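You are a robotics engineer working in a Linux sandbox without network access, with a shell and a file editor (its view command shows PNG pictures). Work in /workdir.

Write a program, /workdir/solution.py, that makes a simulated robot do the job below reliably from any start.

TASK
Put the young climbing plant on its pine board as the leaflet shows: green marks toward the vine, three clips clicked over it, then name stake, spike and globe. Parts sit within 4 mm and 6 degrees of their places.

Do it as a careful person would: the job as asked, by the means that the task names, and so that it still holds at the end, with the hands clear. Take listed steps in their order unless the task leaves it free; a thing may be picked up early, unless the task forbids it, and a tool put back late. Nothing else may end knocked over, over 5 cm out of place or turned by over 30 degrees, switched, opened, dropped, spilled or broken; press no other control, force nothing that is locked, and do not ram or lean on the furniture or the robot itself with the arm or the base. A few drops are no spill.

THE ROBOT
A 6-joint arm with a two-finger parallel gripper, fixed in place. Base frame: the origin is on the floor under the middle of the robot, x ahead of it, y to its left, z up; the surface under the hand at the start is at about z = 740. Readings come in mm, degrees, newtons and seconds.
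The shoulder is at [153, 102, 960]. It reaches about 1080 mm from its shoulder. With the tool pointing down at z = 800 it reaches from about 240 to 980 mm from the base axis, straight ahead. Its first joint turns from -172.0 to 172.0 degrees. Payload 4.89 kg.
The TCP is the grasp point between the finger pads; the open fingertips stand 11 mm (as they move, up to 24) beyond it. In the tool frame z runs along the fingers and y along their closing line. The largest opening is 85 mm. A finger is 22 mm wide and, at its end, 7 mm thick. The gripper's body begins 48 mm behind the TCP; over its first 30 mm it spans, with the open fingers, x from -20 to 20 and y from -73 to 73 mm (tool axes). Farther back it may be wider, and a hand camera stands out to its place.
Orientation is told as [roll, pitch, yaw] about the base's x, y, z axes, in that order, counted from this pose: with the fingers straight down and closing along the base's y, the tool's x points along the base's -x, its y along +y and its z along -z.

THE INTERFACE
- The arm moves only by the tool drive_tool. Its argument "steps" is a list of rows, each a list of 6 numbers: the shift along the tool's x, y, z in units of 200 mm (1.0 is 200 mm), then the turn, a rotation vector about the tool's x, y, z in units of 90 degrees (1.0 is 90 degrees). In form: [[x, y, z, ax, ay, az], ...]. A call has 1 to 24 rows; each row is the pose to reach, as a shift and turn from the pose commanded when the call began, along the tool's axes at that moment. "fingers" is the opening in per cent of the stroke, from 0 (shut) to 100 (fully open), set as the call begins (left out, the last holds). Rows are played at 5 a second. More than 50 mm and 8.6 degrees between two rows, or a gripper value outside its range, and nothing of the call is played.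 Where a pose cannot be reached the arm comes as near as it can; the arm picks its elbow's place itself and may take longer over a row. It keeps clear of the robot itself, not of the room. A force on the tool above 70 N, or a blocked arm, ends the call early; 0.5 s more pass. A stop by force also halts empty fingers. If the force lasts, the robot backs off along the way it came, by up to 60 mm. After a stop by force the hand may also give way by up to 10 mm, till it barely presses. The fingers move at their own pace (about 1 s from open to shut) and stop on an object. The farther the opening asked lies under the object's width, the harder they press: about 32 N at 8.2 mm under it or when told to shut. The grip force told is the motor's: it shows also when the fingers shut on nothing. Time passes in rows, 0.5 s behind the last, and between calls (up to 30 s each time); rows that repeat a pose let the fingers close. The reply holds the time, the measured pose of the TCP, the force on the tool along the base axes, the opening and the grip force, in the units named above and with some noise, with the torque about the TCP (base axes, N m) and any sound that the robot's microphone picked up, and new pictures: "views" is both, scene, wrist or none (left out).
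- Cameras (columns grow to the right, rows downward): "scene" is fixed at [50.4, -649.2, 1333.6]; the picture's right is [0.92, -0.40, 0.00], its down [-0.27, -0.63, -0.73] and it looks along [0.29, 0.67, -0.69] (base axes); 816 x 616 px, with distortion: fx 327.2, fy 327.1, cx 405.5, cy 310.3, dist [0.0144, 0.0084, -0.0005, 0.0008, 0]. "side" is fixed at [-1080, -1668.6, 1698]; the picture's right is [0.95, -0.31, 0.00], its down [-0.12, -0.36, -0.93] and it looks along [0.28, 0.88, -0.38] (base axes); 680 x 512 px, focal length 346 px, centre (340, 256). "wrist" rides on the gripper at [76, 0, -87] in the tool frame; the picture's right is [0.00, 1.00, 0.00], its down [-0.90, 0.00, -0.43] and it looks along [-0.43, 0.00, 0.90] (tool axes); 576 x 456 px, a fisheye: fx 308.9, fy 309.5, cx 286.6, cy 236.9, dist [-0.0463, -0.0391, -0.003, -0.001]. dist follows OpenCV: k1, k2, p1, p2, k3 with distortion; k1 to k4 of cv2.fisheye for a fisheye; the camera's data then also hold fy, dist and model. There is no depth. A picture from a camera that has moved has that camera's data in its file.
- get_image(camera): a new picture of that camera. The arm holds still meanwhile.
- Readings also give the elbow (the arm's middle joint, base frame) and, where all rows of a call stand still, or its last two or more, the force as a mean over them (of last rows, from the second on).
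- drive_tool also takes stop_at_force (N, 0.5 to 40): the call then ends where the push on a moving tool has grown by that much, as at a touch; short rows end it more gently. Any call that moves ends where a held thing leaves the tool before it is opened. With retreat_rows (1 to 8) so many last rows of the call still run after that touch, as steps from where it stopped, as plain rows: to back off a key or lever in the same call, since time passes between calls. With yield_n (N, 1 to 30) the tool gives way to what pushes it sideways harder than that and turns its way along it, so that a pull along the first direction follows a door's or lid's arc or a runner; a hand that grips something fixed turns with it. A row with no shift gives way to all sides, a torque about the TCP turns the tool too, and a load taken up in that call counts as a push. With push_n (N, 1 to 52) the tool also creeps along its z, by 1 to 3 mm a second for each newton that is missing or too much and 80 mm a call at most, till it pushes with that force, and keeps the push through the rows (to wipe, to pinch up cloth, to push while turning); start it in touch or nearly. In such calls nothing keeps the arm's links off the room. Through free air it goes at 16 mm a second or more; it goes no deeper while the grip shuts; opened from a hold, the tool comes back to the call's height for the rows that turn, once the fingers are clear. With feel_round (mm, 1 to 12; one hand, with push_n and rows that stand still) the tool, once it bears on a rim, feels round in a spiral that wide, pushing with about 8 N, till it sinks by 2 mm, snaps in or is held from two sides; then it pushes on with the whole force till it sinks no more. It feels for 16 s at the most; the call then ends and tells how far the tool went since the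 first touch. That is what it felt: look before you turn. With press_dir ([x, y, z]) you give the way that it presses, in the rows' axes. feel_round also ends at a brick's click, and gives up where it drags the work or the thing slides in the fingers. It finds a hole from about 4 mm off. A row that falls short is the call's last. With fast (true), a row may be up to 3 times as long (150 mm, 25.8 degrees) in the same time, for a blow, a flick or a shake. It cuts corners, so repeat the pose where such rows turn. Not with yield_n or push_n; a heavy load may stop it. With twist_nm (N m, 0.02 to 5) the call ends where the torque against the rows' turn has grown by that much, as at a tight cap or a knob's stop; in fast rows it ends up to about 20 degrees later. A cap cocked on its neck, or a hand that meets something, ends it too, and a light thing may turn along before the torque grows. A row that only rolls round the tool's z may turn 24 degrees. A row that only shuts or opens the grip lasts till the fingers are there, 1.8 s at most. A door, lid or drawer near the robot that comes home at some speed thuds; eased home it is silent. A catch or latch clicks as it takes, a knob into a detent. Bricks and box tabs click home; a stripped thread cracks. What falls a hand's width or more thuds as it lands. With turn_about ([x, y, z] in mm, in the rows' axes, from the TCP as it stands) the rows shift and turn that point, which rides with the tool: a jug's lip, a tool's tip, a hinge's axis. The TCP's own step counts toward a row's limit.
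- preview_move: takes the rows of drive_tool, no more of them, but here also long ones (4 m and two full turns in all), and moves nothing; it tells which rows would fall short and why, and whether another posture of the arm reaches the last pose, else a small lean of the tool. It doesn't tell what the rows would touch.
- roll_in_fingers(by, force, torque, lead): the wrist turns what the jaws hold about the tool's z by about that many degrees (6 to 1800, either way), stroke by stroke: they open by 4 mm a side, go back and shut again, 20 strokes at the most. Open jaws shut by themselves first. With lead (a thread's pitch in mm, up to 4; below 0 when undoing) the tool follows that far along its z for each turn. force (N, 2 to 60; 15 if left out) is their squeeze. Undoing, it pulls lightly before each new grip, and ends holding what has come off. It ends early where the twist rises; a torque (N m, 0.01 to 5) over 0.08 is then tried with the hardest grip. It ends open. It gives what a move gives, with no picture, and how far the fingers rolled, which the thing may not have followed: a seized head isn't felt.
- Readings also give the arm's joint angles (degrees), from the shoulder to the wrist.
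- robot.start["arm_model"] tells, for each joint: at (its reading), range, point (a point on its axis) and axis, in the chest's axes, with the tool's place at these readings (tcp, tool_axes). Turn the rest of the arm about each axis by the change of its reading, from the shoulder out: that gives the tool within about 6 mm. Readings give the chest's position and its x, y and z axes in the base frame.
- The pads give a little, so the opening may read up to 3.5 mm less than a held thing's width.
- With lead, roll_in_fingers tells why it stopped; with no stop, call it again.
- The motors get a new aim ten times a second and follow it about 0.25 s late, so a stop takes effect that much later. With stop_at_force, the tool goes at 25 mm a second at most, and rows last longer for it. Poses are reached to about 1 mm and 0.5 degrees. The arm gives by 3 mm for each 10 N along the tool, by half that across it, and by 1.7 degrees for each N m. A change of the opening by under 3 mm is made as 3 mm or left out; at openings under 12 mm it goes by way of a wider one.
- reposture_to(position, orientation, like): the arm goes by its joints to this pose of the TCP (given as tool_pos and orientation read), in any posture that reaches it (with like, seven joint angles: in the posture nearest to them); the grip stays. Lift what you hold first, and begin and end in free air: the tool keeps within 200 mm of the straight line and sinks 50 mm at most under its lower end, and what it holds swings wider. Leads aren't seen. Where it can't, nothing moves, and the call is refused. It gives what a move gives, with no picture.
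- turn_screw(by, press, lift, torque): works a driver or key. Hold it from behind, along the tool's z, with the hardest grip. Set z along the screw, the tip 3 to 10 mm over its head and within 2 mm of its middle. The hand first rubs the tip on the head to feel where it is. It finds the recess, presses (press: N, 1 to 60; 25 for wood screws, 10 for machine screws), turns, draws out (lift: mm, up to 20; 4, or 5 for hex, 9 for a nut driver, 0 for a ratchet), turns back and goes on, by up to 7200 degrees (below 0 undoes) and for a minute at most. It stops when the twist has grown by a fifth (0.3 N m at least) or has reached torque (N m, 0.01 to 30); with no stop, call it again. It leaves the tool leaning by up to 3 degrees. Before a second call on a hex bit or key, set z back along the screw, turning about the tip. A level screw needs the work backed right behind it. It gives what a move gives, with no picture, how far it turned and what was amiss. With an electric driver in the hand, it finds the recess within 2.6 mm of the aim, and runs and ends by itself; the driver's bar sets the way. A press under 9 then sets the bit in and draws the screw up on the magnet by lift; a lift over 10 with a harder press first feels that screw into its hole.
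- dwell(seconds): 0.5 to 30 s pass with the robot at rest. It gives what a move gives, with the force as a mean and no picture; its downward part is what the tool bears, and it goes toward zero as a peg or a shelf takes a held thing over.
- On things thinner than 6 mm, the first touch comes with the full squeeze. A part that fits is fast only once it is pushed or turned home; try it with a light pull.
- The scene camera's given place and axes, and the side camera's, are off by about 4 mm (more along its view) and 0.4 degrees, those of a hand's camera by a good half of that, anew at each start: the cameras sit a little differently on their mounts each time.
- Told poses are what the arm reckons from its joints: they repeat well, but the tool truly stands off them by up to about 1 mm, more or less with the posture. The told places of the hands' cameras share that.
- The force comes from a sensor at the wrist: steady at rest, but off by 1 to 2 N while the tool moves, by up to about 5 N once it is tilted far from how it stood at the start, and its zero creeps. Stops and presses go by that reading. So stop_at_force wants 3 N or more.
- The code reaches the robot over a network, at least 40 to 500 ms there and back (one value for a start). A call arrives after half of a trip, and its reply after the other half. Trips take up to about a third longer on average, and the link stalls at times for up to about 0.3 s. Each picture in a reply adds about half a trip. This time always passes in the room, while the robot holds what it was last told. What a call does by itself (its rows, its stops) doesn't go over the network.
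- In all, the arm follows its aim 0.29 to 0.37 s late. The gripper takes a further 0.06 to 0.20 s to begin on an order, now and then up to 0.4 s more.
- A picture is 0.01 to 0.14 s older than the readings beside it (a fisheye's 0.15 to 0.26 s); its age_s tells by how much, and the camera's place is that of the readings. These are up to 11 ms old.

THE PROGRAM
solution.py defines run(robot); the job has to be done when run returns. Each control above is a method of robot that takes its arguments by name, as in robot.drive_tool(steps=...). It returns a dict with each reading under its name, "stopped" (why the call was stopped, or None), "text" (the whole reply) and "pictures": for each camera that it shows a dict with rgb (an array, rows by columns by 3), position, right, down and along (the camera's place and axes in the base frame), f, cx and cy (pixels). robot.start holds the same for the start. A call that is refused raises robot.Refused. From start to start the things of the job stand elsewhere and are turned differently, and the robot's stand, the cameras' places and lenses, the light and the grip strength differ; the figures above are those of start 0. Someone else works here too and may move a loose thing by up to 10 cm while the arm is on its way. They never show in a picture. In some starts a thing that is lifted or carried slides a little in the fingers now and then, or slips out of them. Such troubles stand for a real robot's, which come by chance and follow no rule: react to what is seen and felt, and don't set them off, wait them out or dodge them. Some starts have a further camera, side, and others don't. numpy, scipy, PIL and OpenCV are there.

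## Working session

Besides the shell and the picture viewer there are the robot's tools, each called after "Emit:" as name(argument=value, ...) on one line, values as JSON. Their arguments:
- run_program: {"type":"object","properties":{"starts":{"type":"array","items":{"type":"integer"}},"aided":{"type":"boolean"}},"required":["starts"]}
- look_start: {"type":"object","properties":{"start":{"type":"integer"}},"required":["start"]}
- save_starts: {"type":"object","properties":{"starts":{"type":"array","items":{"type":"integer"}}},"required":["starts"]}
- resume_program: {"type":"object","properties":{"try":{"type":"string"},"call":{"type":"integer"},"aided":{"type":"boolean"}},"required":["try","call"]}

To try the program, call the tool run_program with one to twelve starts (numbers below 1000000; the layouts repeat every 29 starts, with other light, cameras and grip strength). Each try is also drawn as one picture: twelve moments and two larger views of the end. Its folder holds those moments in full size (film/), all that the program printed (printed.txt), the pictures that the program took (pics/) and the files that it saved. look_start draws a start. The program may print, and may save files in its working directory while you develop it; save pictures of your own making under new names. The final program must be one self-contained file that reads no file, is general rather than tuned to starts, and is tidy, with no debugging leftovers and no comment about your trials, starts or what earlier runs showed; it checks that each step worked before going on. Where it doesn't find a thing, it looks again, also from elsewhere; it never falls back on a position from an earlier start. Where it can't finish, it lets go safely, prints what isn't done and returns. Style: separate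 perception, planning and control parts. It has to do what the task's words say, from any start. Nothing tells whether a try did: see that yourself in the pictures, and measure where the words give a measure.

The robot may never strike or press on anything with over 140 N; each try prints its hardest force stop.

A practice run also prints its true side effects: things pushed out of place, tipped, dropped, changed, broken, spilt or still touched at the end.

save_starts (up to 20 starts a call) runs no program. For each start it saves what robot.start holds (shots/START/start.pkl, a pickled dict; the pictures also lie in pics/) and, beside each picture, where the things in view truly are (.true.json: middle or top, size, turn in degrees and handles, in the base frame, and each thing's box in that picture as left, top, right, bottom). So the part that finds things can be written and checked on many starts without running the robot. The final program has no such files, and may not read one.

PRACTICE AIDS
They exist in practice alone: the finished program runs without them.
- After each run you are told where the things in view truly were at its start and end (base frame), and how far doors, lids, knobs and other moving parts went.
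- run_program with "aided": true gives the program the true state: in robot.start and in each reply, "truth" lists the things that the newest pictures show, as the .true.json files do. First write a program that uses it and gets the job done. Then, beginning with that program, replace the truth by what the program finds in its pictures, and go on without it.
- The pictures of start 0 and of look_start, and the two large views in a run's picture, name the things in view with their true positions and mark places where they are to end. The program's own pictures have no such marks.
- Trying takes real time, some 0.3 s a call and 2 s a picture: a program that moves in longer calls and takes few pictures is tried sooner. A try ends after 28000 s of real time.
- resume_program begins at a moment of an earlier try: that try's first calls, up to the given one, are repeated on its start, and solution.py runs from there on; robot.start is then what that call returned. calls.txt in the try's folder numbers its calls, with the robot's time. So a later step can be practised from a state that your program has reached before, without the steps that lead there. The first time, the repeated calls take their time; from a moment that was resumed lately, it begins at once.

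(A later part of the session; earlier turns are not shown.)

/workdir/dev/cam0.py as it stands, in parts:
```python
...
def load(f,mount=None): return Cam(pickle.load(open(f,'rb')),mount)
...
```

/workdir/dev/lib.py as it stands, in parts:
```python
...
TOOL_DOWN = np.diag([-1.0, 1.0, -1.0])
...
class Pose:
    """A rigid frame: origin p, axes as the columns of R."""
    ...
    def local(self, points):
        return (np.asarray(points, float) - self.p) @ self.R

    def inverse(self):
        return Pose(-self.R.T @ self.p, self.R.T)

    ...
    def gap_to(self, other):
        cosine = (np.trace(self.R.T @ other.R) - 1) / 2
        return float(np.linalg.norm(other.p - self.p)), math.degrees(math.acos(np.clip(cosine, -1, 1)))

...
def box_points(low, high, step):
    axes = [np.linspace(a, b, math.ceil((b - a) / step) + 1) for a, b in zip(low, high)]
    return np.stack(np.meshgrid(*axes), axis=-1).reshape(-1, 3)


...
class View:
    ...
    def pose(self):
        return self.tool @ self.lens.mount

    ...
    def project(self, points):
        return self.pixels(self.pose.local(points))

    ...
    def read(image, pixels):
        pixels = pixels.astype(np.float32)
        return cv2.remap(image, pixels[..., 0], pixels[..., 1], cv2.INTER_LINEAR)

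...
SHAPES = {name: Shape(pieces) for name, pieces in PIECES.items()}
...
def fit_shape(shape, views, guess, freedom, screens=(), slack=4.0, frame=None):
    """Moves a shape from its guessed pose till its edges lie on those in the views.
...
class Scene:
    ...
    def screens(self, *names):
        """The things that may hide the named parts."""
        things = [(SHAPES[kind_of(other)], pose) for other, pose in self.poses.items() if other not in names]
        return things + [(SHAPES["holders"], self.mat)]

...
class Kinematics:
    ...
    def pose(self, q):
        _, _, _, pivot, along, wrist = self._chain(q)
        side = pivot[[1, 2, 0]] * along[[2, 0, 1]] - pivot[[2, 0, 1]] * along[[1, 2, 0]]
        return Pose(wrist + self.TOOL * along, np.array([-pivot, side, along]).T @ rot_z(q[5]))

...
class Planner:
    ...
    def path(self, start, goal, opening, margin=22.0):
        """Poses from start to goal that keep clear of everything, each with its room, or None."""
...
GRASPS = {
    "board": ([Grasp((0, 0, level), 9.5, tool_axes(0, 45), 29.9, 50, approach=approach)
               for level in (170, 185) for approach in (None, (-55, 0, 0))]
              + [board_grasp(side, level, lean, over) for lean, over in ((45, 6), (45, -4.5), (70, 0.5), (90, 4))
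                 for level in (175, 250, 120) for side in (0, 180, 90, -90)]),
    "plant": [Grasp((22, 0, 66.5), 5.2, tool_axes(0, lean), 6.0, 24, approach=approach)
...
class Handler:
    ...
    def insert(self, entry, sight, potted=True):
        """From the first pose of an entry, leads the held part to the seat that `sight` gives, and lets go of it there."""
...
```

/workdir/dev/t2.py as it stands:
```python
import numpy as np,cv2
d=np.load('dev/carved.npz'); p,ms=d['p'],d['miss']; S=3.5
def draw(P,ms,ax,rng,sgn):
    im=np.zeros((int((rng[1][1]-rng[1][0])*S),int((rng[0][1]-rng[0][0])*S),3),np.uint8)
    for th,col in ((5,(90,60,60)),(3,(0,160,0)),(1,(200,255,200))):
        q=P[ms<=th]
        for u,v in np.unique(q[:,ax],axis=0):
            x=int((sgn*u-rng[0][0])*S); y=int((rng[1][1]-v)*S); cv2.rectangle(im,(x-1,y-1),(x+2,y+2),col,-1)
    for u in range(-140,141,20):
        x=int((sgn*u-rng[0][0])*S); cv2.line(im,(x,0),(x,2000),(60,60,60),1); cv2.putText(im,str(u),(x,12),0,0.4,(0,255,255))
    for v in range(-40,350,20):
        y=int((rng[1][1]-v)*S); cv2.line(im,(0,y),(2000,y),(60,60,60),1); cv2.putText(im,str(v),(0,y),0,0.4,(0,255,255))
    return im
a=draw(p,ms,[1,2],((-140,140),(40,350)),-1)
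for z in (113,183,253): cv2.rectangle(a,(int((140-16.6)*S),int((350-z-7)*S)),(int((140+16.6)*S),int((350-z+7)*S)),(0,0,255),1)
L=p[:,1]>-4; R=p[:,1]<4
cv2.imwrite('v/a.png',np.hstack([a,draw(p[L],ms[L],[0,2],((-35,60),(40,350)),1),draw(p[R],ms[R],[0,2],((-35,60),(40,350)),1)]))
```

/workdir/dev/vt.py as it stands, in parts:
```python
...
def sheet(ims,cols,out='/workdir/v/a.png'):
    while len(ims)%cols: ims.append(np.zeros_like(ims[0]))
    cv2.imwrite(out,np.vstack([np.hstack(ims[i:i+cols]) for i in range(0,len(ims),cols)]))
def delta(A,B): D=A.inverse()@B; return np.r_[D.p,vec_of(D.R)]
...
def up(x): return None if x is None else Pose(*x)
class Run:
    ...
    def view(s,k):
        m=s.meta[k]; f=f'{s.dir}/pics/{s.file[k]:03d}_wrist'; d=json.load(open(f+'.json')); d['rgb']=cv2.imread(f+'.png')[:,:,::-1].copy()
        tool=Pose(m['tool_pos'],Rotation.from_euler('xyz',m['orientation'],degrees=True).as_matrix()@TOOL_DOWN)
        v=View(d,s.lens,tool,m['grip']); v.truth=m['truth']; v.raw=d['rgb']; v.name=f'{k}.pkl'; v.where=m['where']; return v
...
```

View /workdir/v/a.png

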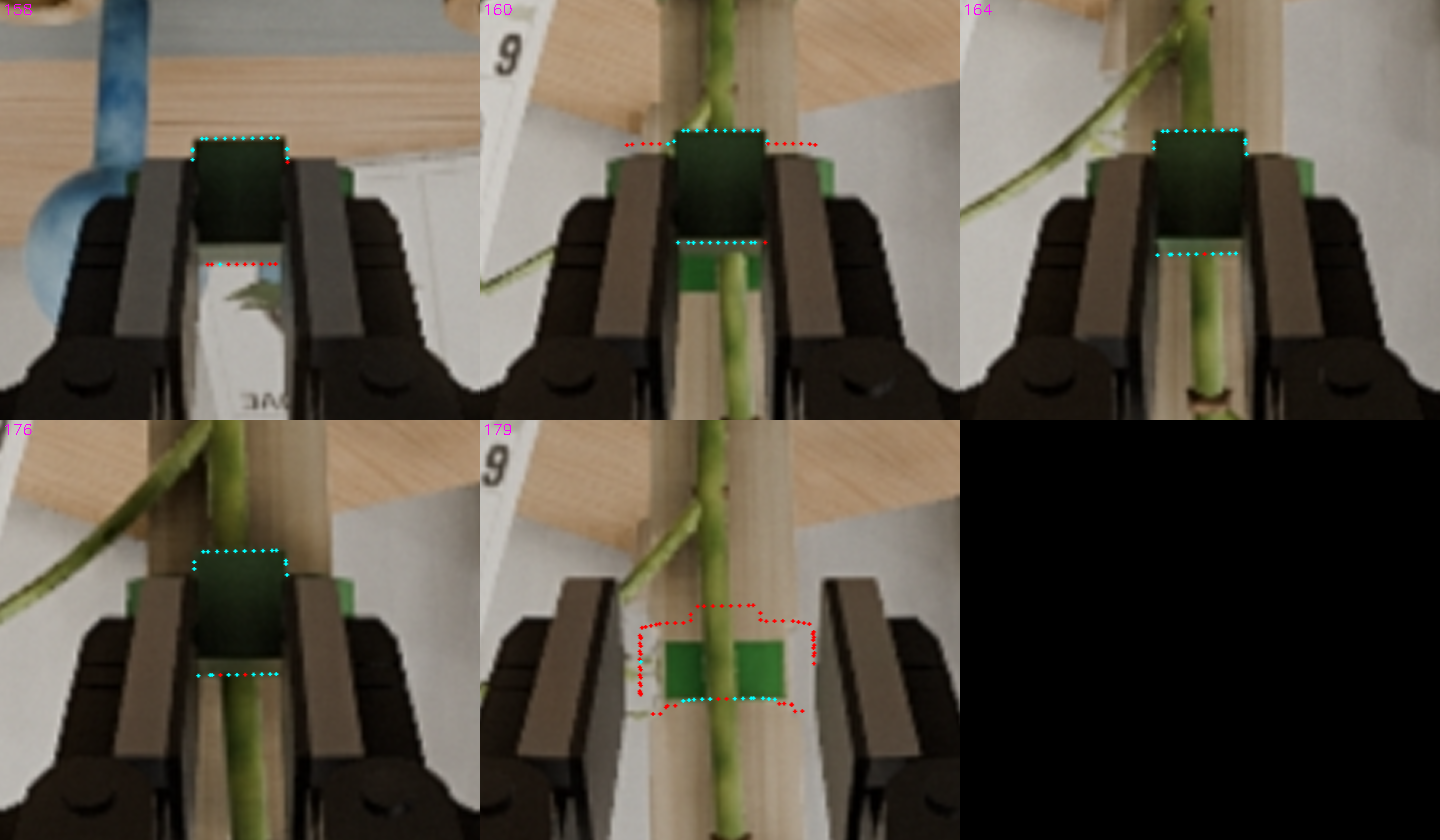

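```bash
cd /workdir && cat > v/t9.py <<'EOF'
# true in-hand displacement of clips (in the clip's nominal frame), per weigh
import sys,os; sys.path.insert(0,'/workdir/dev')
from vt import *
rows=[]
for d in sorted(glob.glob('/workdir/runs/0[3-9]*')):
    if not os.path.exists(d+'/meta.pkl'): continue
    try: R=Run(d.split('/')[-1])
    except Exception: continue
    first=None; line=''
    for k in R.keys:
        m=R.meta[k]; st=m['state']
        if not(st['held'] or '').startswith('clip') or not m['truth']:
            if line: print(line)
            first=None; line=''; continue
        tool=Pose(m['tool_pos'],Rotation.from_euler('xyz',m['orientation'],degrees=True).as_matrix()@TOOL_DOWN)
        if first is None:
            first=up(st['hold']); tab=min(first.inverse().gap_to(g.pose)[0] for g in GRASPS['clip'])<0.1; line=d.split('/')[-1]+f' {k} ' if tab else ''
        if not tab: continue
        P=tool@first; T=[t for t in m['truth'] if 'clip' in t['name']]
        if not T: continue
        t=min(T,key=lambda t:np.linalg.norm(P.p-t['centre'])); e=P.local(t['centre'])
        if np.linalg.norm(e)>20: continue
        tl=90+math.degrees(math.asin(P.R[2,0]))
        line+=f'| {e[0]:.1f} {e[1]:.1f} {e[2]:.1f} t{t["tilt"]-tl:.0f} '
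EOF
python3 v/t9.py; cat v/t2.py
```

```text
031_start0 98 | 0.5 -0.1 0.2 t-0 | 0.4 0.2 0.3 t0 | -0.0 0.1 0.5 t-0 | -0.3 -0.3 1.0 t-0 
031_start0 166 | -0.2 -0.1 0.7 t0 | -0.7 -0.1 0.1 t0 | -0.3 0.2 0.2 t0 | 0.1 -0.1 0.4 t1 
031_start0 232 | 0.5 0.6 0.5 t-0 | 0.3 -0.1 0.8 t0 | 0.8 0.1 0.8 t-0 | 0.5 -0.1 0.7 t-1 
033_start14 142 | 2.9 -0.6 0.7 t0 | 3.0 -0.6 0.9 t0 | 3.0 -0.2 1.6 t-0 | 3.5 -0.2 1.3 t0 
033_start14 175 | 0.4 0.9 1.7 t1 | 0.2 0.5 1.8 t-0 | 0.3 0.6 1.6 t0 | 0.7 0.5 1.7 t0 | 1.2 0.0 1.3 t-0 | 0.7 0.3 0.8 t0 
033_start14 237 | 0.0 0.0 0.3 t-0 | -0.1 0.6 -1.5 t-4 | 0.1 0.2 -1.8 t-4 | 0.6 -0.2 -1.8 t-5 
033_start14 282 | -0.5 0.4 0.4 t-0 | 0.3 -0.2 1.0 t-0 | 0.5 0.1 1.1 t-0 | 0.8 0.3 0.7 t0 
033_start21 144 | 0.0 0.7 -0.1 t-0 | 0.5 -0.2 -0.2 t0 | -0.0 0.4 -0.9 t0 | 0.2 -0.1 -0.4 t-0 
033_start21 191 | 0.2 -0.4 0.9 t-0 | -0.6 -0.6 0.1 t-0 | -0.4 -0.7 0.9 t-1 | 0.2 -0.3 1.1 t-1 
033_start21 258 | 0.1 0.3 0.9 t-0 | 0.3 0.6 0.5 t-1 | 0.5 0.4 0.5 t-0 | 0.0 -0.3 1.1 t0 
034_start2 114 | -0.1 -1.0 0.7 t0 | -0.2 0.2 0.7 t-0 | 0.7 -0.1 0.7 t0 | 0.4 0.4 0.4 t0 
034_start2 182 | 1.1 -0.2 1.4 t0 | 0.5 -0.1 1.0 t1 | 0.7 0.2 0.3 t1 | 0.0 0.2 1.1 t1 
034_start2 251 | 1.6 -0.7 1.6 t0 | 1.3 0.0 1.6 t0 | 1.2 0.5 1.4 t0 | 1.1 0.2 1.1 t0 
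034_start3 136 | 1.5 0.2 0.6 t0 | 1.3 0.0 1.0 t0 | 1.6 0.4 0.8 t0 | 1.5 -0.3 0.3 t0 
034_start3 181 | -0.6 0.0 -0.4 t-0 
034_start3 245 | 0.0 0.0 0.8 t-0 | 1.2 -0.4 0.6 t-0 | 0.3 0.3 0.7 t0 | 0.8 -0.4 1.0 t0 
034_start5 115 | -0.1 0.7 0.1 t-0 | 0.3 0.6 -0.1 t-0 | 1.0 -0.1 -0.1 t-0 | 0.9 0.0 0.1 t-1 
034_start5 159 | 0.5 0.5 1.0 t0 | 1.5 0.4 0.8 t0 | 0.8 0.6 0.4 t0 | 1.3 0.3 0.9 t0 
038_start3 223 | 0.4 0.3 1.0 t1 | 0.2 -0.1 -4.8 t-10 | 0.7 0.4 -4.9 t-10 | 0.1 -0.2 -5.5 t-10 
040_start2 116 | 1.2 -0.7 0.7 t0 | 0.8 -0.2 0.6 t-0 | 1.0 -0.1 1.1 t-0 | 1.1 0.3 0.8 t-0 
040_start2 182 | 1.8 -0.6 1.7 t0 | 1.2 0.5 1.4 t-0 | 0.5 0.3 1.5 t0 | 0.9 0.4 2.2 t0 
040_start2 249 | 0.3 -1.1 1.8 t0 | -0.3 -0.2 1.3 t0 | -0.0 0.3 1.8 t0 | 0.5 0.5 1.7 t1 
040_start4 116 | 0.2 -0.4 0.4 t-0 | 0.3 -0.3 0.6 t-0 | 0.1 -0.5 -0.2 t-0 | 0.5 -0.4 0.0 t0 
040_start5 98 | 1.2 -0.1 1.5 t0 | 0.8 0.8 1.0 t-0 | 0.7 0.6 0.9 t0 | 1.0 -0.2 1.1 t0 
040_start5 142 | -0.2 -0.3 0.8 t-0 | 0.3 0.2 -1.8 t-4 | 0.4 -0.2 -2.2 t-4 | 0.7 -0.2 -2.4 t-4 
040_start5 214 | 0.8 0.7 0.7 t0 | 1.5 0.7 1.0 t1 | 1.1 0.4 1.1 t1 | 0.6 0.7 1.2 t1 
040_start6 141 | -1.0 0.3 1.5 t0 | -0.8 0.3 0.7 t-0 | -0.9 -0.2 -2.6 t-4 | -1.0 0.1 -2.2 t-5 
040_start6 189 | 1.5 0.5 1.1 t-0 | 1.1 -0.2 0.6 t-0 | 1.3 -0.0 1.1 t-0 | 0.7 0.1 -0.4 t1 
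040_start6 233 | 1.9 0.1 0.5 t0 | 2.0 0.2 0.4 t1 | 1.6 -0.1 0.4 t0 | 1.7 -0.3 1.2 t1 
040_start8 117 | 0.7 -0.2 1.8 t-0 | 0.7 -0.4 -1.6 t-4 | 0.5 -0.4 -1.5 t-4 | 0.7 -0.5 -1.6 t-4 
040_start8 185 | 0.9 -0.5 0.7 t-0 | 0.2 -0.6 -1.1 t-3 | 1.4 -0.2 -0.4 t-3 | 0.5 -0.3 -1.0 t-3 
040_start8 252 | 0.3 0.3 0.9 t-0 | 0.1 -0.8 -0.9 t-4 | 0.7 -0.2 -1.4 t-4 | 0.2 -0.0 -1.6 t-3 
052_start1 113 | 0.2 0.5 0.2 t0 | -0.2 -0.3 0.5 t0 | 0.5 0.1 0.0 t0 | 0.0 -0.5 0.4 t0 
052_start1 158 | 0.8 0.4 0.3 t-0 | 1.0 -0.1 -1.6 t-2 | 0.1 -0.8 -1.5 t-2 | 0.7 -0.1 -1.7 t-2 
052_start10 157 | 0.7 -0.6 0.9 t0 | 1.2 -0.3 -0.3 t-3 | 0.4 -0.1 -0.2 t-3 | 0.8 -0.6 -0.3 t-4 
052_start10 229 | 1.1 -0.2 2.1 t0 | 1.2 0.3 2.2 t-0 | 1.1 -0.3 1.5 t-0 | 0.2 -0.5 0.0 t-4 | 1.1 -0.5 -0.4 t-4 | 1.1 -0.3 -0.4 t-4 
052_start10 325 | 0.4 0.3 1.3 t-0 | 0.5 -0.6 -0.2 t-2 | 0.3 0.3 -0.1 t-2 | -0.1 -0.4 -0.2 t-2 
052_start11 93 | 1.9 0.8 1.5 t0 | 1.3 -0.5 0.8 t0 | 1.5 -0.9 1.4 t0 | 1.5 -0.6 1.4 t0 
052_start11 161 | 1.5 1.3 1.5 t0 | 1.7 -0.4 1.4 t1 | 1.7 -0.9 1.2 t0 | 1.9 0.0 1.0 t0 
052_start11 228 | 1.0 0.6 0.8 t-0 | 0.5 -0.7 1.0 t-0 | 0.5 -0.9 1.0 t-0 | 0.3 0.0 1.2 t-1 
052_start12 112 | 0.8 -0.1 -0.1 t-0 | 0.1 -0.2 -2.2 t-3 | 0.6 0.6 -2.1 t-3 | 0.3 0.5 -2.2 t-3 
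052_start12 156 | 1.0 0.2 0.9 t0 | 0.7 -0.4 1.2 t-0 | 1.2 0.0 1.1 t0 | 1.3 0.0 1.0 t0 
052_start12 208 | -1.1 -0.6 1.6 t-0 | -1.3 -0.6 1.1 t-0 | -1.0 0.1 1.7 t-1 | -0.2 -0.3 1.9 t-1 
052_start3 135 | 1.3 0.1 0.7 t1 | 0.8 -0.6 -4.1 t-7 | 0.7 -0.8 -4.2 t-8 | 0.9 -0.1 -4.7 t-7 | 1.1 -0.1 -4.5 t-8 | 0.7 0.2 -4.7 t-7 | 1.0 0.4 -5.0 t-8 | 0.3 -0.2 -4.9 t-8 | 0.9 0.4 -4.7 t-7 | 0.3 0.1 -4.4 t-7 | 0.5 -0.8 -4.5 t-7 | 0.7 0.2 -4.8 t-7 
052_start3 270 | 1.4 0.1 0.7 t0 | 0.6 0.2 -1.5 t-2 | 0.9 -0.1 -0.7 t-2 | 0.8 -0.8 -0.6 t-3 
052_start3 337 | 1.5 0.0 -0.3 t-0 | 0.9 -0.1 -0.1 t-1 | 0.9 0.2 -1.2 t-1 | 0.9 -0.7 -0.6 t-0 
052_start4 115 | 0.7 -0.1 0.4 t-0 | 1.0 -0.3 0.3 t0 | 0.4 -0.0 0.2 t0 | 1.1 -0.5 0.0 t-1 
052_start4 185 | 0.8 -0.1 0.6 t0 | 1.0 -0.1 -2.1 t-4 | 1.0 0.1 -1.8 t-4 | -0.2 -0.1 -2.3 t-4 
052_start4 258 | 0.3 0.4 1.1 t0 | -0.4 -0.1 0.5 t0 | 0.4 0.5 -0.0 t0 | -0.1 0.6 0.3 t0 
052_start7 150 | 1.2 0.2 1.4 t0 | 2.1 -0.3 0.8 t-2 | 1.6 -0.3 0.3 t-2 | 1.1 -0.1 0.1 t-3 
052_start7 196 | 2.4 -0.1 1.7 t0 | 2.3 0.1 0.9 t-1 | 1.4 0.2 1.9 t-0 | 1.8 -0.2 1.3 t-0 
052_start7 263 | 2.7 0.1 1.4 t-0 | 2.5 0.4 0.9 t-1 | 1.9 -0.6 0.9 t0 | 1.9 0.0 1.8 t-0 
052_start9 114 | 1.7 -0.4 1.8 t0 | 0.7 0.2 1.4 t-0 | 1.4 -0.3 1.4 t0 | 0.6 -0.5 1.2 t0 
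052_start9 179 | 1.7 0.3 1.4 t-0 | 1.3 -0.3 1.1 t-0 | 0.6 -0.2 0.9 t0 | 1.0 -0.4 1.1 t0 
052_start9 240 | 1.0 -0.7 1.2 t0 | 0.6 -0.4 0.3 t-0 | 0.7 -0.2 0.6 t-0 | 0.7 -0.5 1.0 t0 
import sys; sys.path.insert(0,'/workdir/dev')
from vt import *
for name in sys.argv[1:]:
    R=Run(name)
    for k in R.keys:
        s=R.scene(k)
        if s.held is None or k==R.keys[-1]: continue
        v=R.view(k); held=s.held
        h0=s.hold; old=R.after(k).hold or h0; ok=s.weigh(v)
        d=delta(old,s.hold); 
        if np.abs(d).max()>0.7 or not ok: print(name,k,held,ok,'new-old',d.round(1),'err',terr(held,v.tool@s.hold,v.truth),'olderr',terr(held,v.tool@old,v.truth))
```

```bash
cd /workdir && cat > v/t10.py <<'EOF'
# collect held-clip views with truth
import sys,os; sys.path.insert(0,'/workdir/dev')
from vt import *
out=[]
for d in sorted(glob.glob('/workdir/runs/0[3-9]*')):
    if not os.path.exists(d+'/meta.pkl'): continue
    try: R=Run(d.split('/')[-1])
    except Exception: continue
    first=None; seq=[]
    for k in R.keys:
        m=R.meta[k]; st=m['state']
        if not(st['held'] or '').startswith('clip') or not m['truth']:
            if len(seq)>1: out.append((d.split('/')[-1],(first.p,first.R),seq))
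            first=None; seq=[]; continue
        tool=Pose(m['tool_pos'],Rotation.from_euler('xyz',m['orientation'],degrees=True).as_matrix()@TOOL_DOWN)
        if first is None:
            first=up(st['hold']); tab=min(first.inverse().gap_to(g.pose)[0] for g in GRASPS['clip'])<0.1
        if not tab: continue
        P=tool@first; T=[t for t in m['truth'] if 'clip' in t['name']]
        if not T: continue
        t=min(T,key=lambda t:np.linalg.norm(P.p-t['centre'])); e=P.local(t['centre'])
        if np.linalg.norm(e)>20: continue
        seq.append((k,e,t["tilt"]-90-math.degrees(math.asin(P.R[2,0]))))
pickle.dump(out,open('/workdir/v/clips.pkl','wb')); print(len(out))
EOF
python3 v/t10.py; cat > v/t11.py <<'EOF'
import sys; sys.path.insert(0,'/workdir/dev')
from vt import *
S=pickle.load(open('/workdir/v/clips.pkl','rb')); ims=[]
for name,h,seq in S[int(sys.argv[1])::7][:6]:
    R=Run(name)
    for k,e,t in (seq[0],seq[2]):
        v=R.view(k); c=v.project(v.tool((0,0,16))[None])[0]; s=4
        A=np.array([[s,0,200-s*c[0]],[0,s,150-s*c[1]]]); im=cv2.warpAffine(np.ascontiguousarray(v.raw[:,:,::-1]),A,(400,330),flags=cv2.INTER_CUBIC)
        im=(255*(im/255.)**0.7).astype(np.uint8)
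        for corners in v.screens[0][0].corners[:4:2]:
            hull=cv2.convexHull(((v.project(v.tool(corners))@A[:,:2].T+A[:,2])*16).astype(np.int32)); cv2.polylines(im,[hull],True,(0,0,255),1,cv2.LINE_AA,4)
        cv2.putText(im,f'{name} {k} t{t:.0f}',(2,14),0,0.5,(255,0,255),1); ims.append(im)
sheet(ims,4)
EOF
python3 v/t11.py 5
```

```text
54
```

View /workdir/v/a.png

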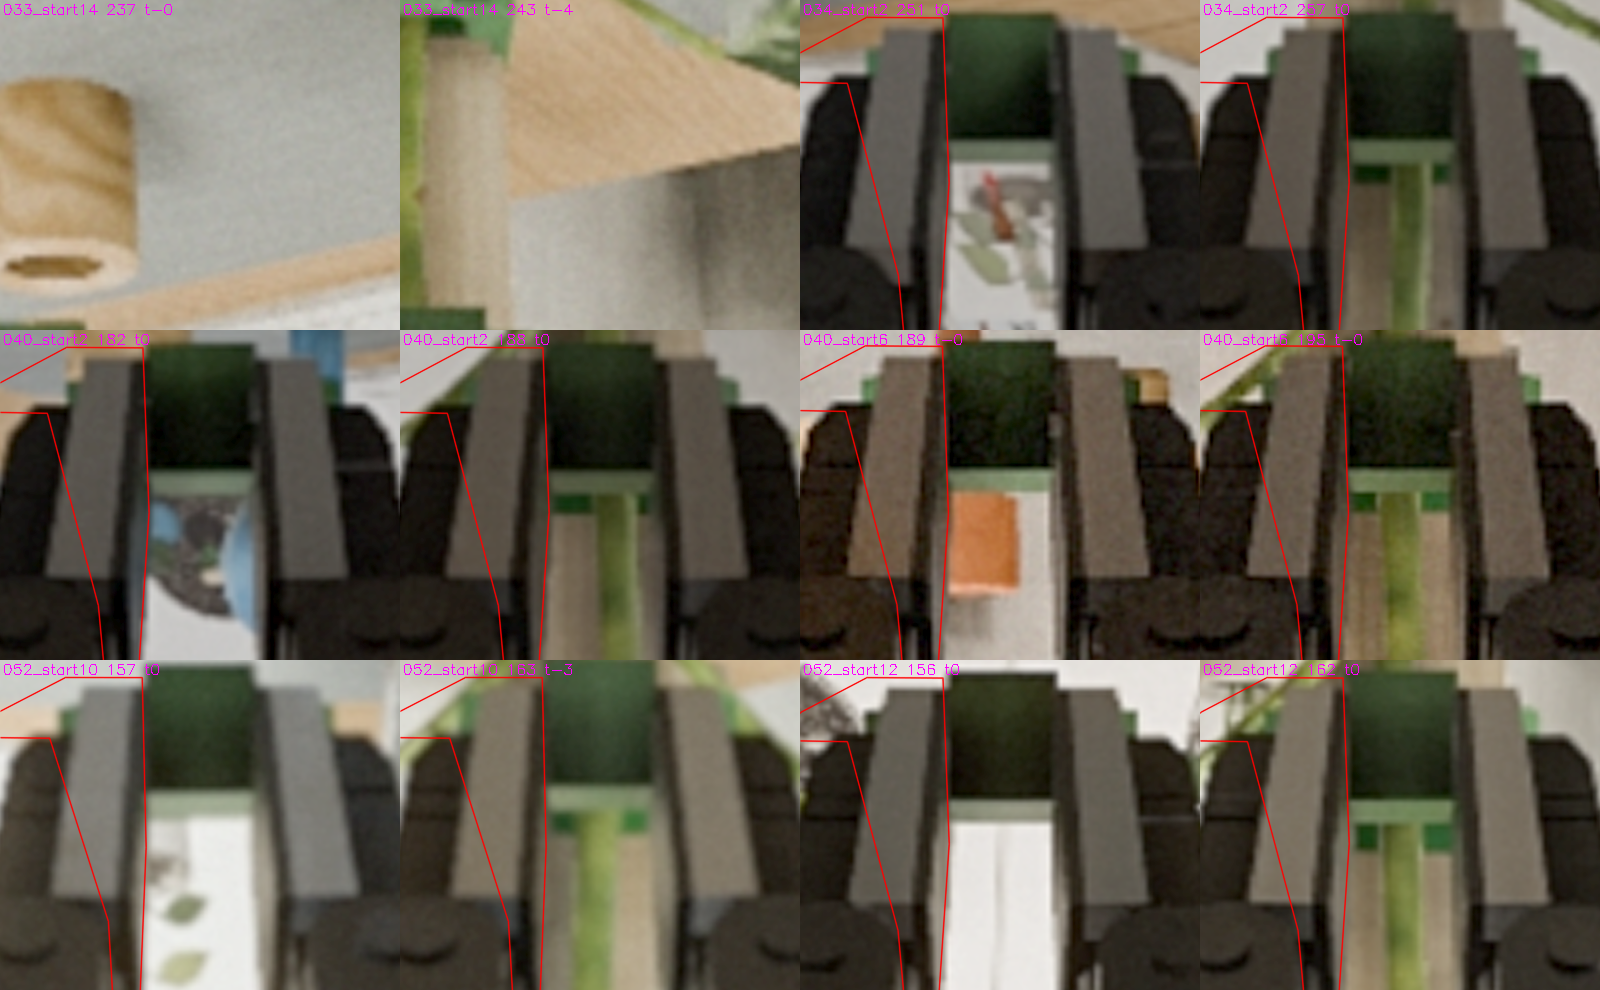

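```bash
cd /workdir && cat > v/t12.py <<'EOF'
import sys; sys.path.insert(0,'/workdir/dev')
from vt import *
S=[s for s in pickle.load(open('/workdir/v/clips.pkl','rb')) if s[0][:3]>'033']
def face_drop(view,pose):
    levels=np.arange(-16,16,0.2)
    profile=view.read(view.rgb,view.project(pose(box_points((-21,-3.5,-16),(-21,3.5,16),0.2).reshape(-1,161,3)))).mean(axis=0)
    slope=np.linalg.norm(np.gradient(np.log(profile+14),axis=0),axis=1)
    score=np.sqrt(slope[:-70]*slope[70:])
    return 9-0.2*np.argmax(score),score.max()
res={}
for name,h,seq in S:
    R=Run(name); hold0=up(h); z0=np.mean([e[2]-0.62*t for k,e,t in seq]); line=f'{name} {seq[0][0]} z0 {z0:.1f}'
    ha=None
    for i,(k,e,t) in enumerate(seq[:5]):
        v=R.view(k); 
        d,sc=face_drop(v,v.tool@hold0)
        if i==0: d0=d; ha=v.tool.inverse()@fit_shape(SHAPES['clip'],[v],v.tool@hold0,(.2,.3,1,.2,.3,.3),slack=2.5).pose; line+=f' d0 {d0:.1f}'; ha0=ha; continue
        g=v.tool@ha0
        a=fit_shape(SHAPES['clip'],[v],g,(.1,.2,.15,.2,5,.2),slack=3.5,frame=g@Pose((-36,0,0))); ta=-delta(g,a.pose)[4]
        tb=-(d-d0)/15*57.3
        tt=np.mean([t2 for _,_,t2 in seq[1:] if abs(t2-t)<1.6])
        res.setdefault('a',[]).append(ta-tt); res.setdefault('b',[]).append(tb-tt); res.setdefault('x',[]).append((d-d0,tt,e[2]-z0))
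        line+=f' | {tt:.1f}: a{ta:.1f} b{tb:.1f} s{sc:.2f}'
    print(line)
for k in 'ab': print(k,np.mean(res[k]),np.std(res[k]),np.abs(res[k]).max())
x=np.array(res['x']); print(np.polyfit(x[:,0],x[:,1],1),np.polyfit(x[:,0],x[:,2],1))
EOF
python3 v/t12.py
```

```text
034_start2 114 z0 0.5 d0 0.4 | 0.2: a-0.9 b-0.0 s0.24 | 0.2: a4.6 b-0.8 s0.14 | 0.2: a-0.5 b-0.0 s0.12
034_start2 182 z0 0.6 d0 0.0 | 0.6: a-0.3 b-0.8 s0.24 | 0.6: a3.4 b-0.8 s0.19 | 0.6: a-0.3 b-0.8 s0.13
034_start2 251 z0 1.3 d0 -0.4 | 0.3: a-0.5 b-0.0 s0.25 | 0.3: a-0.3 b-0.0 s0.21 | 0.3: a-0.7 b-0.0 s0.16
034_start3 136 z0 0.5 d0 0.2 | 0.2: a-0.3 b-0.0 s0.25 | 0.2: a-0.0 b-1.5 s0.13 | 0.2: a-0.0 b-1.5 s0.17
034_start3 245 z0 0.7 d0 -0.4 | 0.1: a-5.2 b-0.0 s0.27 | 0.1: a4.3 b-0.0 s0.19 | 0.1: a-0.1 b-0.8 s0.12
034_start5 115 z0 0.2 d0 0.6 | -0.3: a-5.8 b-0.0 s0.24 | -0.3: a4.3 b-1.5 s0.10 | -0.3: a-0.4 b-0.8 s0.09
034_start5 159 z0 0.7 d0 -0.4 | 0.3: a0.1 b-2.3 s0.19 | 0.3: a-0.2 b-0.8 s0.17 | 0.3: a-0.2 b-0.8 s0.11
038_start3 223 z0 1.1 d0 -0.4 | -10.3: a-10.2 b-11.5 s0.25 | -10.3: a-9.7 b-10.7 s0.21 | -10.3: a-9.9 b-10.7 s0.12
040_start2 116 z0 0.9 d0 -0.2 | -0.2: a-0.6 b-0.0 s0.25 | -0.2: a-0.4 b-0.0 s0.09 | -0.2: a-0.9 b-0.0 s0.14
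040_start2 182 z0 1.7 d0 -0.8 | 0.0: a6.5 b-1.5 s0.23 | 0.0: a4.1 b-0.0 s0.19 | 0.0: a-0.5 b-1.5 s0.16
040_start2 249 z0 1.4 d0 -0.4 | 0.4: a-0.3 b-0.0 s0.27 | 0.4: a-0.3 b-0.8 s0.22 | 0.4: a-0.3 b-0.8 s0.16
040_start4 116 z0 0.2 d0 -0.2 | -0.1: a-1.1 b-0.0 s0.16 | -0.1: a-0.8 b-1.5 s0.17 | -0.1: a-0.8 b-1.5 s0.13
040_start5 98 z0 1.1 d0 -0.4 | 0.1: a-0.4 b-0.8 s0.31 | 0.1: a6.3 b-0.8 s0.11 | 0.1: a-0.3 b-0.8 s0.18
040_start5 142 z0 0.4 d0 0.2 | -3.8: a-4.9 b-6.9 s0.21 | -3.8: a-4.6 b-6.9 s0.23 | -3.8: a-4.7 b-6.9 s0.12
040_start5 214 z0 0.6 d0 -0.2 | 0.7: a-0.1 b-0.8 s0.24 | 0.7: a6.4 b-1.5 s0.20 | 0.7: a1.7 b-1.5 s0.10
040_start6 141 z0 0.7 d0 1.2 | -0.2: a-0.2 b3.8 s0.24 | -4.3: a-5.6 b-6.1 s0.24 | -4.3: a-5.8 b-5.3 s0.17
040_start6 189 z0 0.6 d0 -0.6 | -0.0: a5.2 b-1.5 s0.28 | -0.0: a4.0 b-1.5 s0.26 | -0.0: a-3.8 b-9.9 s0.15
040_start6 233 z0 0.3 d0 0.2 | 0.5: a-0.4 b-0.0 s0.29 | 0.5: a-0.4 b-0.0 s0.24 | 0.5: a0.1 b-0.8 s0.18
040_start8 117 z0 1.2 d0 -0.6 | -4.0: a-3.7 b-4.6 s0.23 | -4.0: a-3.7 b-4.6 s0.13 | -4.0: a-6.8 b-5.3 s0.10
040_start8 185 z0 0.9 d0 -0.2 | -2.9: a-2.4 b-3.1 s0.17 | -2.9: a-2.3 b-3.1 s0.15 | -2.9: a-6.3 b-3.1 s0.11
040_start8 252 z0 0.9 d0 -0.2 | -3.6: a6.6 b-3.1 s0.23 | -3.6: a-0.3 b-3.1 s0.20 | -3.6: a-6.4 b-3.8 s0.12
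052_start1 113 z0 0.1 d0 -0.2 | 0.2: a-5.2 b-0.0 s0.31 | 0.2: a0.4 b-0.8 s0.19 | 0.2: a0.1 b-0.8 s0.14
052_start1 158 z0 -0.0 d0 0.4 | -2.3: a-3.3 b-2.3 s0.31 | -2.3: a-3.5 b-2.3 s0.29 | -2.3: a-3.1 b-2.3 s0.12
052_start10 157 z0 1.4 d0 0.4 | -3.1: a-2.4 b-2.3 s0.21 | -3.1: a2.7 b-2.3 s0.15 | -3.1: a-2.8 b-1.5 s0.11
052_start10 229 z0 2.1 d0 -0.4 | -0.2: a-0.4 b-0.0 s0.20 | -0.2: a4.6 b-0.0 s0.16 | -4.1: a-7.4 b-4.6 s0.09 | -4.1: a-3.6 b-3.8 s0.17
052_start10 325 z0 1.2 d0 0.4 | -2.2: a-6.9 b-1.5 s0.19 | -2.2: a-7.0 b-1.5 s0.17 | -2.2: a-2.2 b-1.5 s0.09
052_start11 93 z0 1.1 d0 -0.2 | 0.1: a-0.2 b-0.8 s0.24 | 0.1: a4.9 b-0.8 s0.16 | 0.1: a-0.4 b-0.8 s0.11
052_start11 161 z0 1.0 d0 -0.8 | 0.3: a-0.4 b-1.5 s0.22 | 0.3: a3.1 b-0.8 s0.17 | 0.3: a-0.2 b-1.5 s0.13
052_start11 228 z0 1.1 d0 -0.2 | -0.3: a2.5 b-0.8 s0.27 | -0.3: a-4.3 b-0.0 s0.20 | -0.3: a1.5 b-0.8 s0.11
052_start12 112 z0 -0.4 d0 0.6 | -2.8: a-3.1 b-4.6 s0.23 | -2.8: a-3.0 b-4.6 s0.10 | -2.8: a-3.0 b-4.6 s0.11
052_start12 156 z0 0.9 d0 -0.4 | 0.2: a-0.5 b-0.0 s0.27 | 0.2: a-0.4 b-0.0 s0.22 | 0.2: a0.1 b-0.0 s0.14
052_start12 208 z0 2.0 d0 -0.4 | -0.8: a-0.6 b-0.0 s0.28 | -0.8: a0.4 b-0.0 s0.26 | -0.8: a-0.3 b-0.0 s0.21
052_start3 135 z0 -0.0 d0 0.0 | -7.3: a-7.2 b-9.9 s0.27 | -7.3: a-7.1 b-9.9 s0.18 | -7.3: a-7.3 b-10.7 s0.23 | -7.3: a-7.2 b-9.9 s0.19
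052_start3 270 z0 0.5 d0 0.2 | -2.3: a-2.8 b-2.3 s0.28 | -2.3: a-2.9 b-2.3 s0.21 | -2.3: a-2.4 b-3.1 s0.13
052_start3 337 z0 -0.3 d0 0.8 | -0.5: a4.4 b-1.5 s0.20 | -0.5: a-0.2 b-1.5 s0.17 | -0.5: a-0.0 b-2.3 s0.09
052_start4 115 z0 0.3 d0 -0.2 | -0.1: a0.2 b-1.5 s0.20 | -0.1: a5.0 b-0.0 s0.11 | -0.1: a-0.3 b-1.5 s0.10
052_start4 185 z0 0.5 d0 -0.6 | -4.1: a-4.6 b-4.6 s0.20 | -4.1: a-1.2 b-4.6 s0.18 | -4.1: a-4.6 b-5.3 s0.09
052_start4 258 z0 0.4 d0 -0.2 | 0.2: a-0.1 b-0.0 s0.17 | 0.2: a-0.1 b-0.0 s0.15 | 0.2: a0.2 b-1.5 s0.09
052_start7 150 z0 1.7 d0 -0.2 | -2.4: a-2.2 b-1.5 s0.24 | -2.4: a1.4 b-1.5 s0.18 | -2.4: a-2.5 b-3.1 s0.14
052_start7 196 z0 1.6 d0 -0.2 | -0.3: a-0.2 b-0.0 s0.21 | -0.3: a4.4 b-0.0 s0.16 | -0.3: a-0.6 b-1.5 s0.14
052_start7 263 z0 1.3 d0 -0.2 | -0.1: a2.6 b-0.0 s0.24 | -0.1: a2.3 b-0.0 s0.23 | -0.1: a-0.9 b-0.0 s0.14
052_start9 114 z0 1.4 d0 -0.6 | -0.0: a0.1 b-0.0 s0.21 | -0.0: a5.2 b-0.0 s0.10 | -0.0: a-0.0 b-0.8 s0.16
052_start9 179 z0 1.1 d0 -0.6 | 0.0: a0.0 b-0.0 s0.18 | 0.0: a0.1 b-0.0 s0.20 | 0.0: a-0.3 b-0.8 s0.11
052_start9 240 z0 0.7 d0 -0.2 | 0.1: a-0.3 b-0.8 s0.24 | 0.1: a6.5 b-0.8 s0.21 | 0.1: a1.6 b-0.8 s0.13
a 0.37015820474933153 2.5116143107186533 10.156501409475233
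b -0.716087418429686 1.2973164954459757 9.898089058440268
[-2.84  0.2 ] [-1.77  0.11]
```

```bash
cd /workdir && wc -l src/* && ls
```

```text
   207 src/10_geometry.py
   159 src/20_parts.py
   310 src/30_vision.py
   137 src/35_search.py
    85 src/36_volume.py
   248 src/37_scene.py
   164 src/40_arm.py
   197 src/45_world.py
   387 src/50_plans.py
   108 src/60_control.py
   299 src/70_handling.py
   228 src/90_job.py
  2529 total
dev
pics
runs
shots
solution.py
src
start0
v
```

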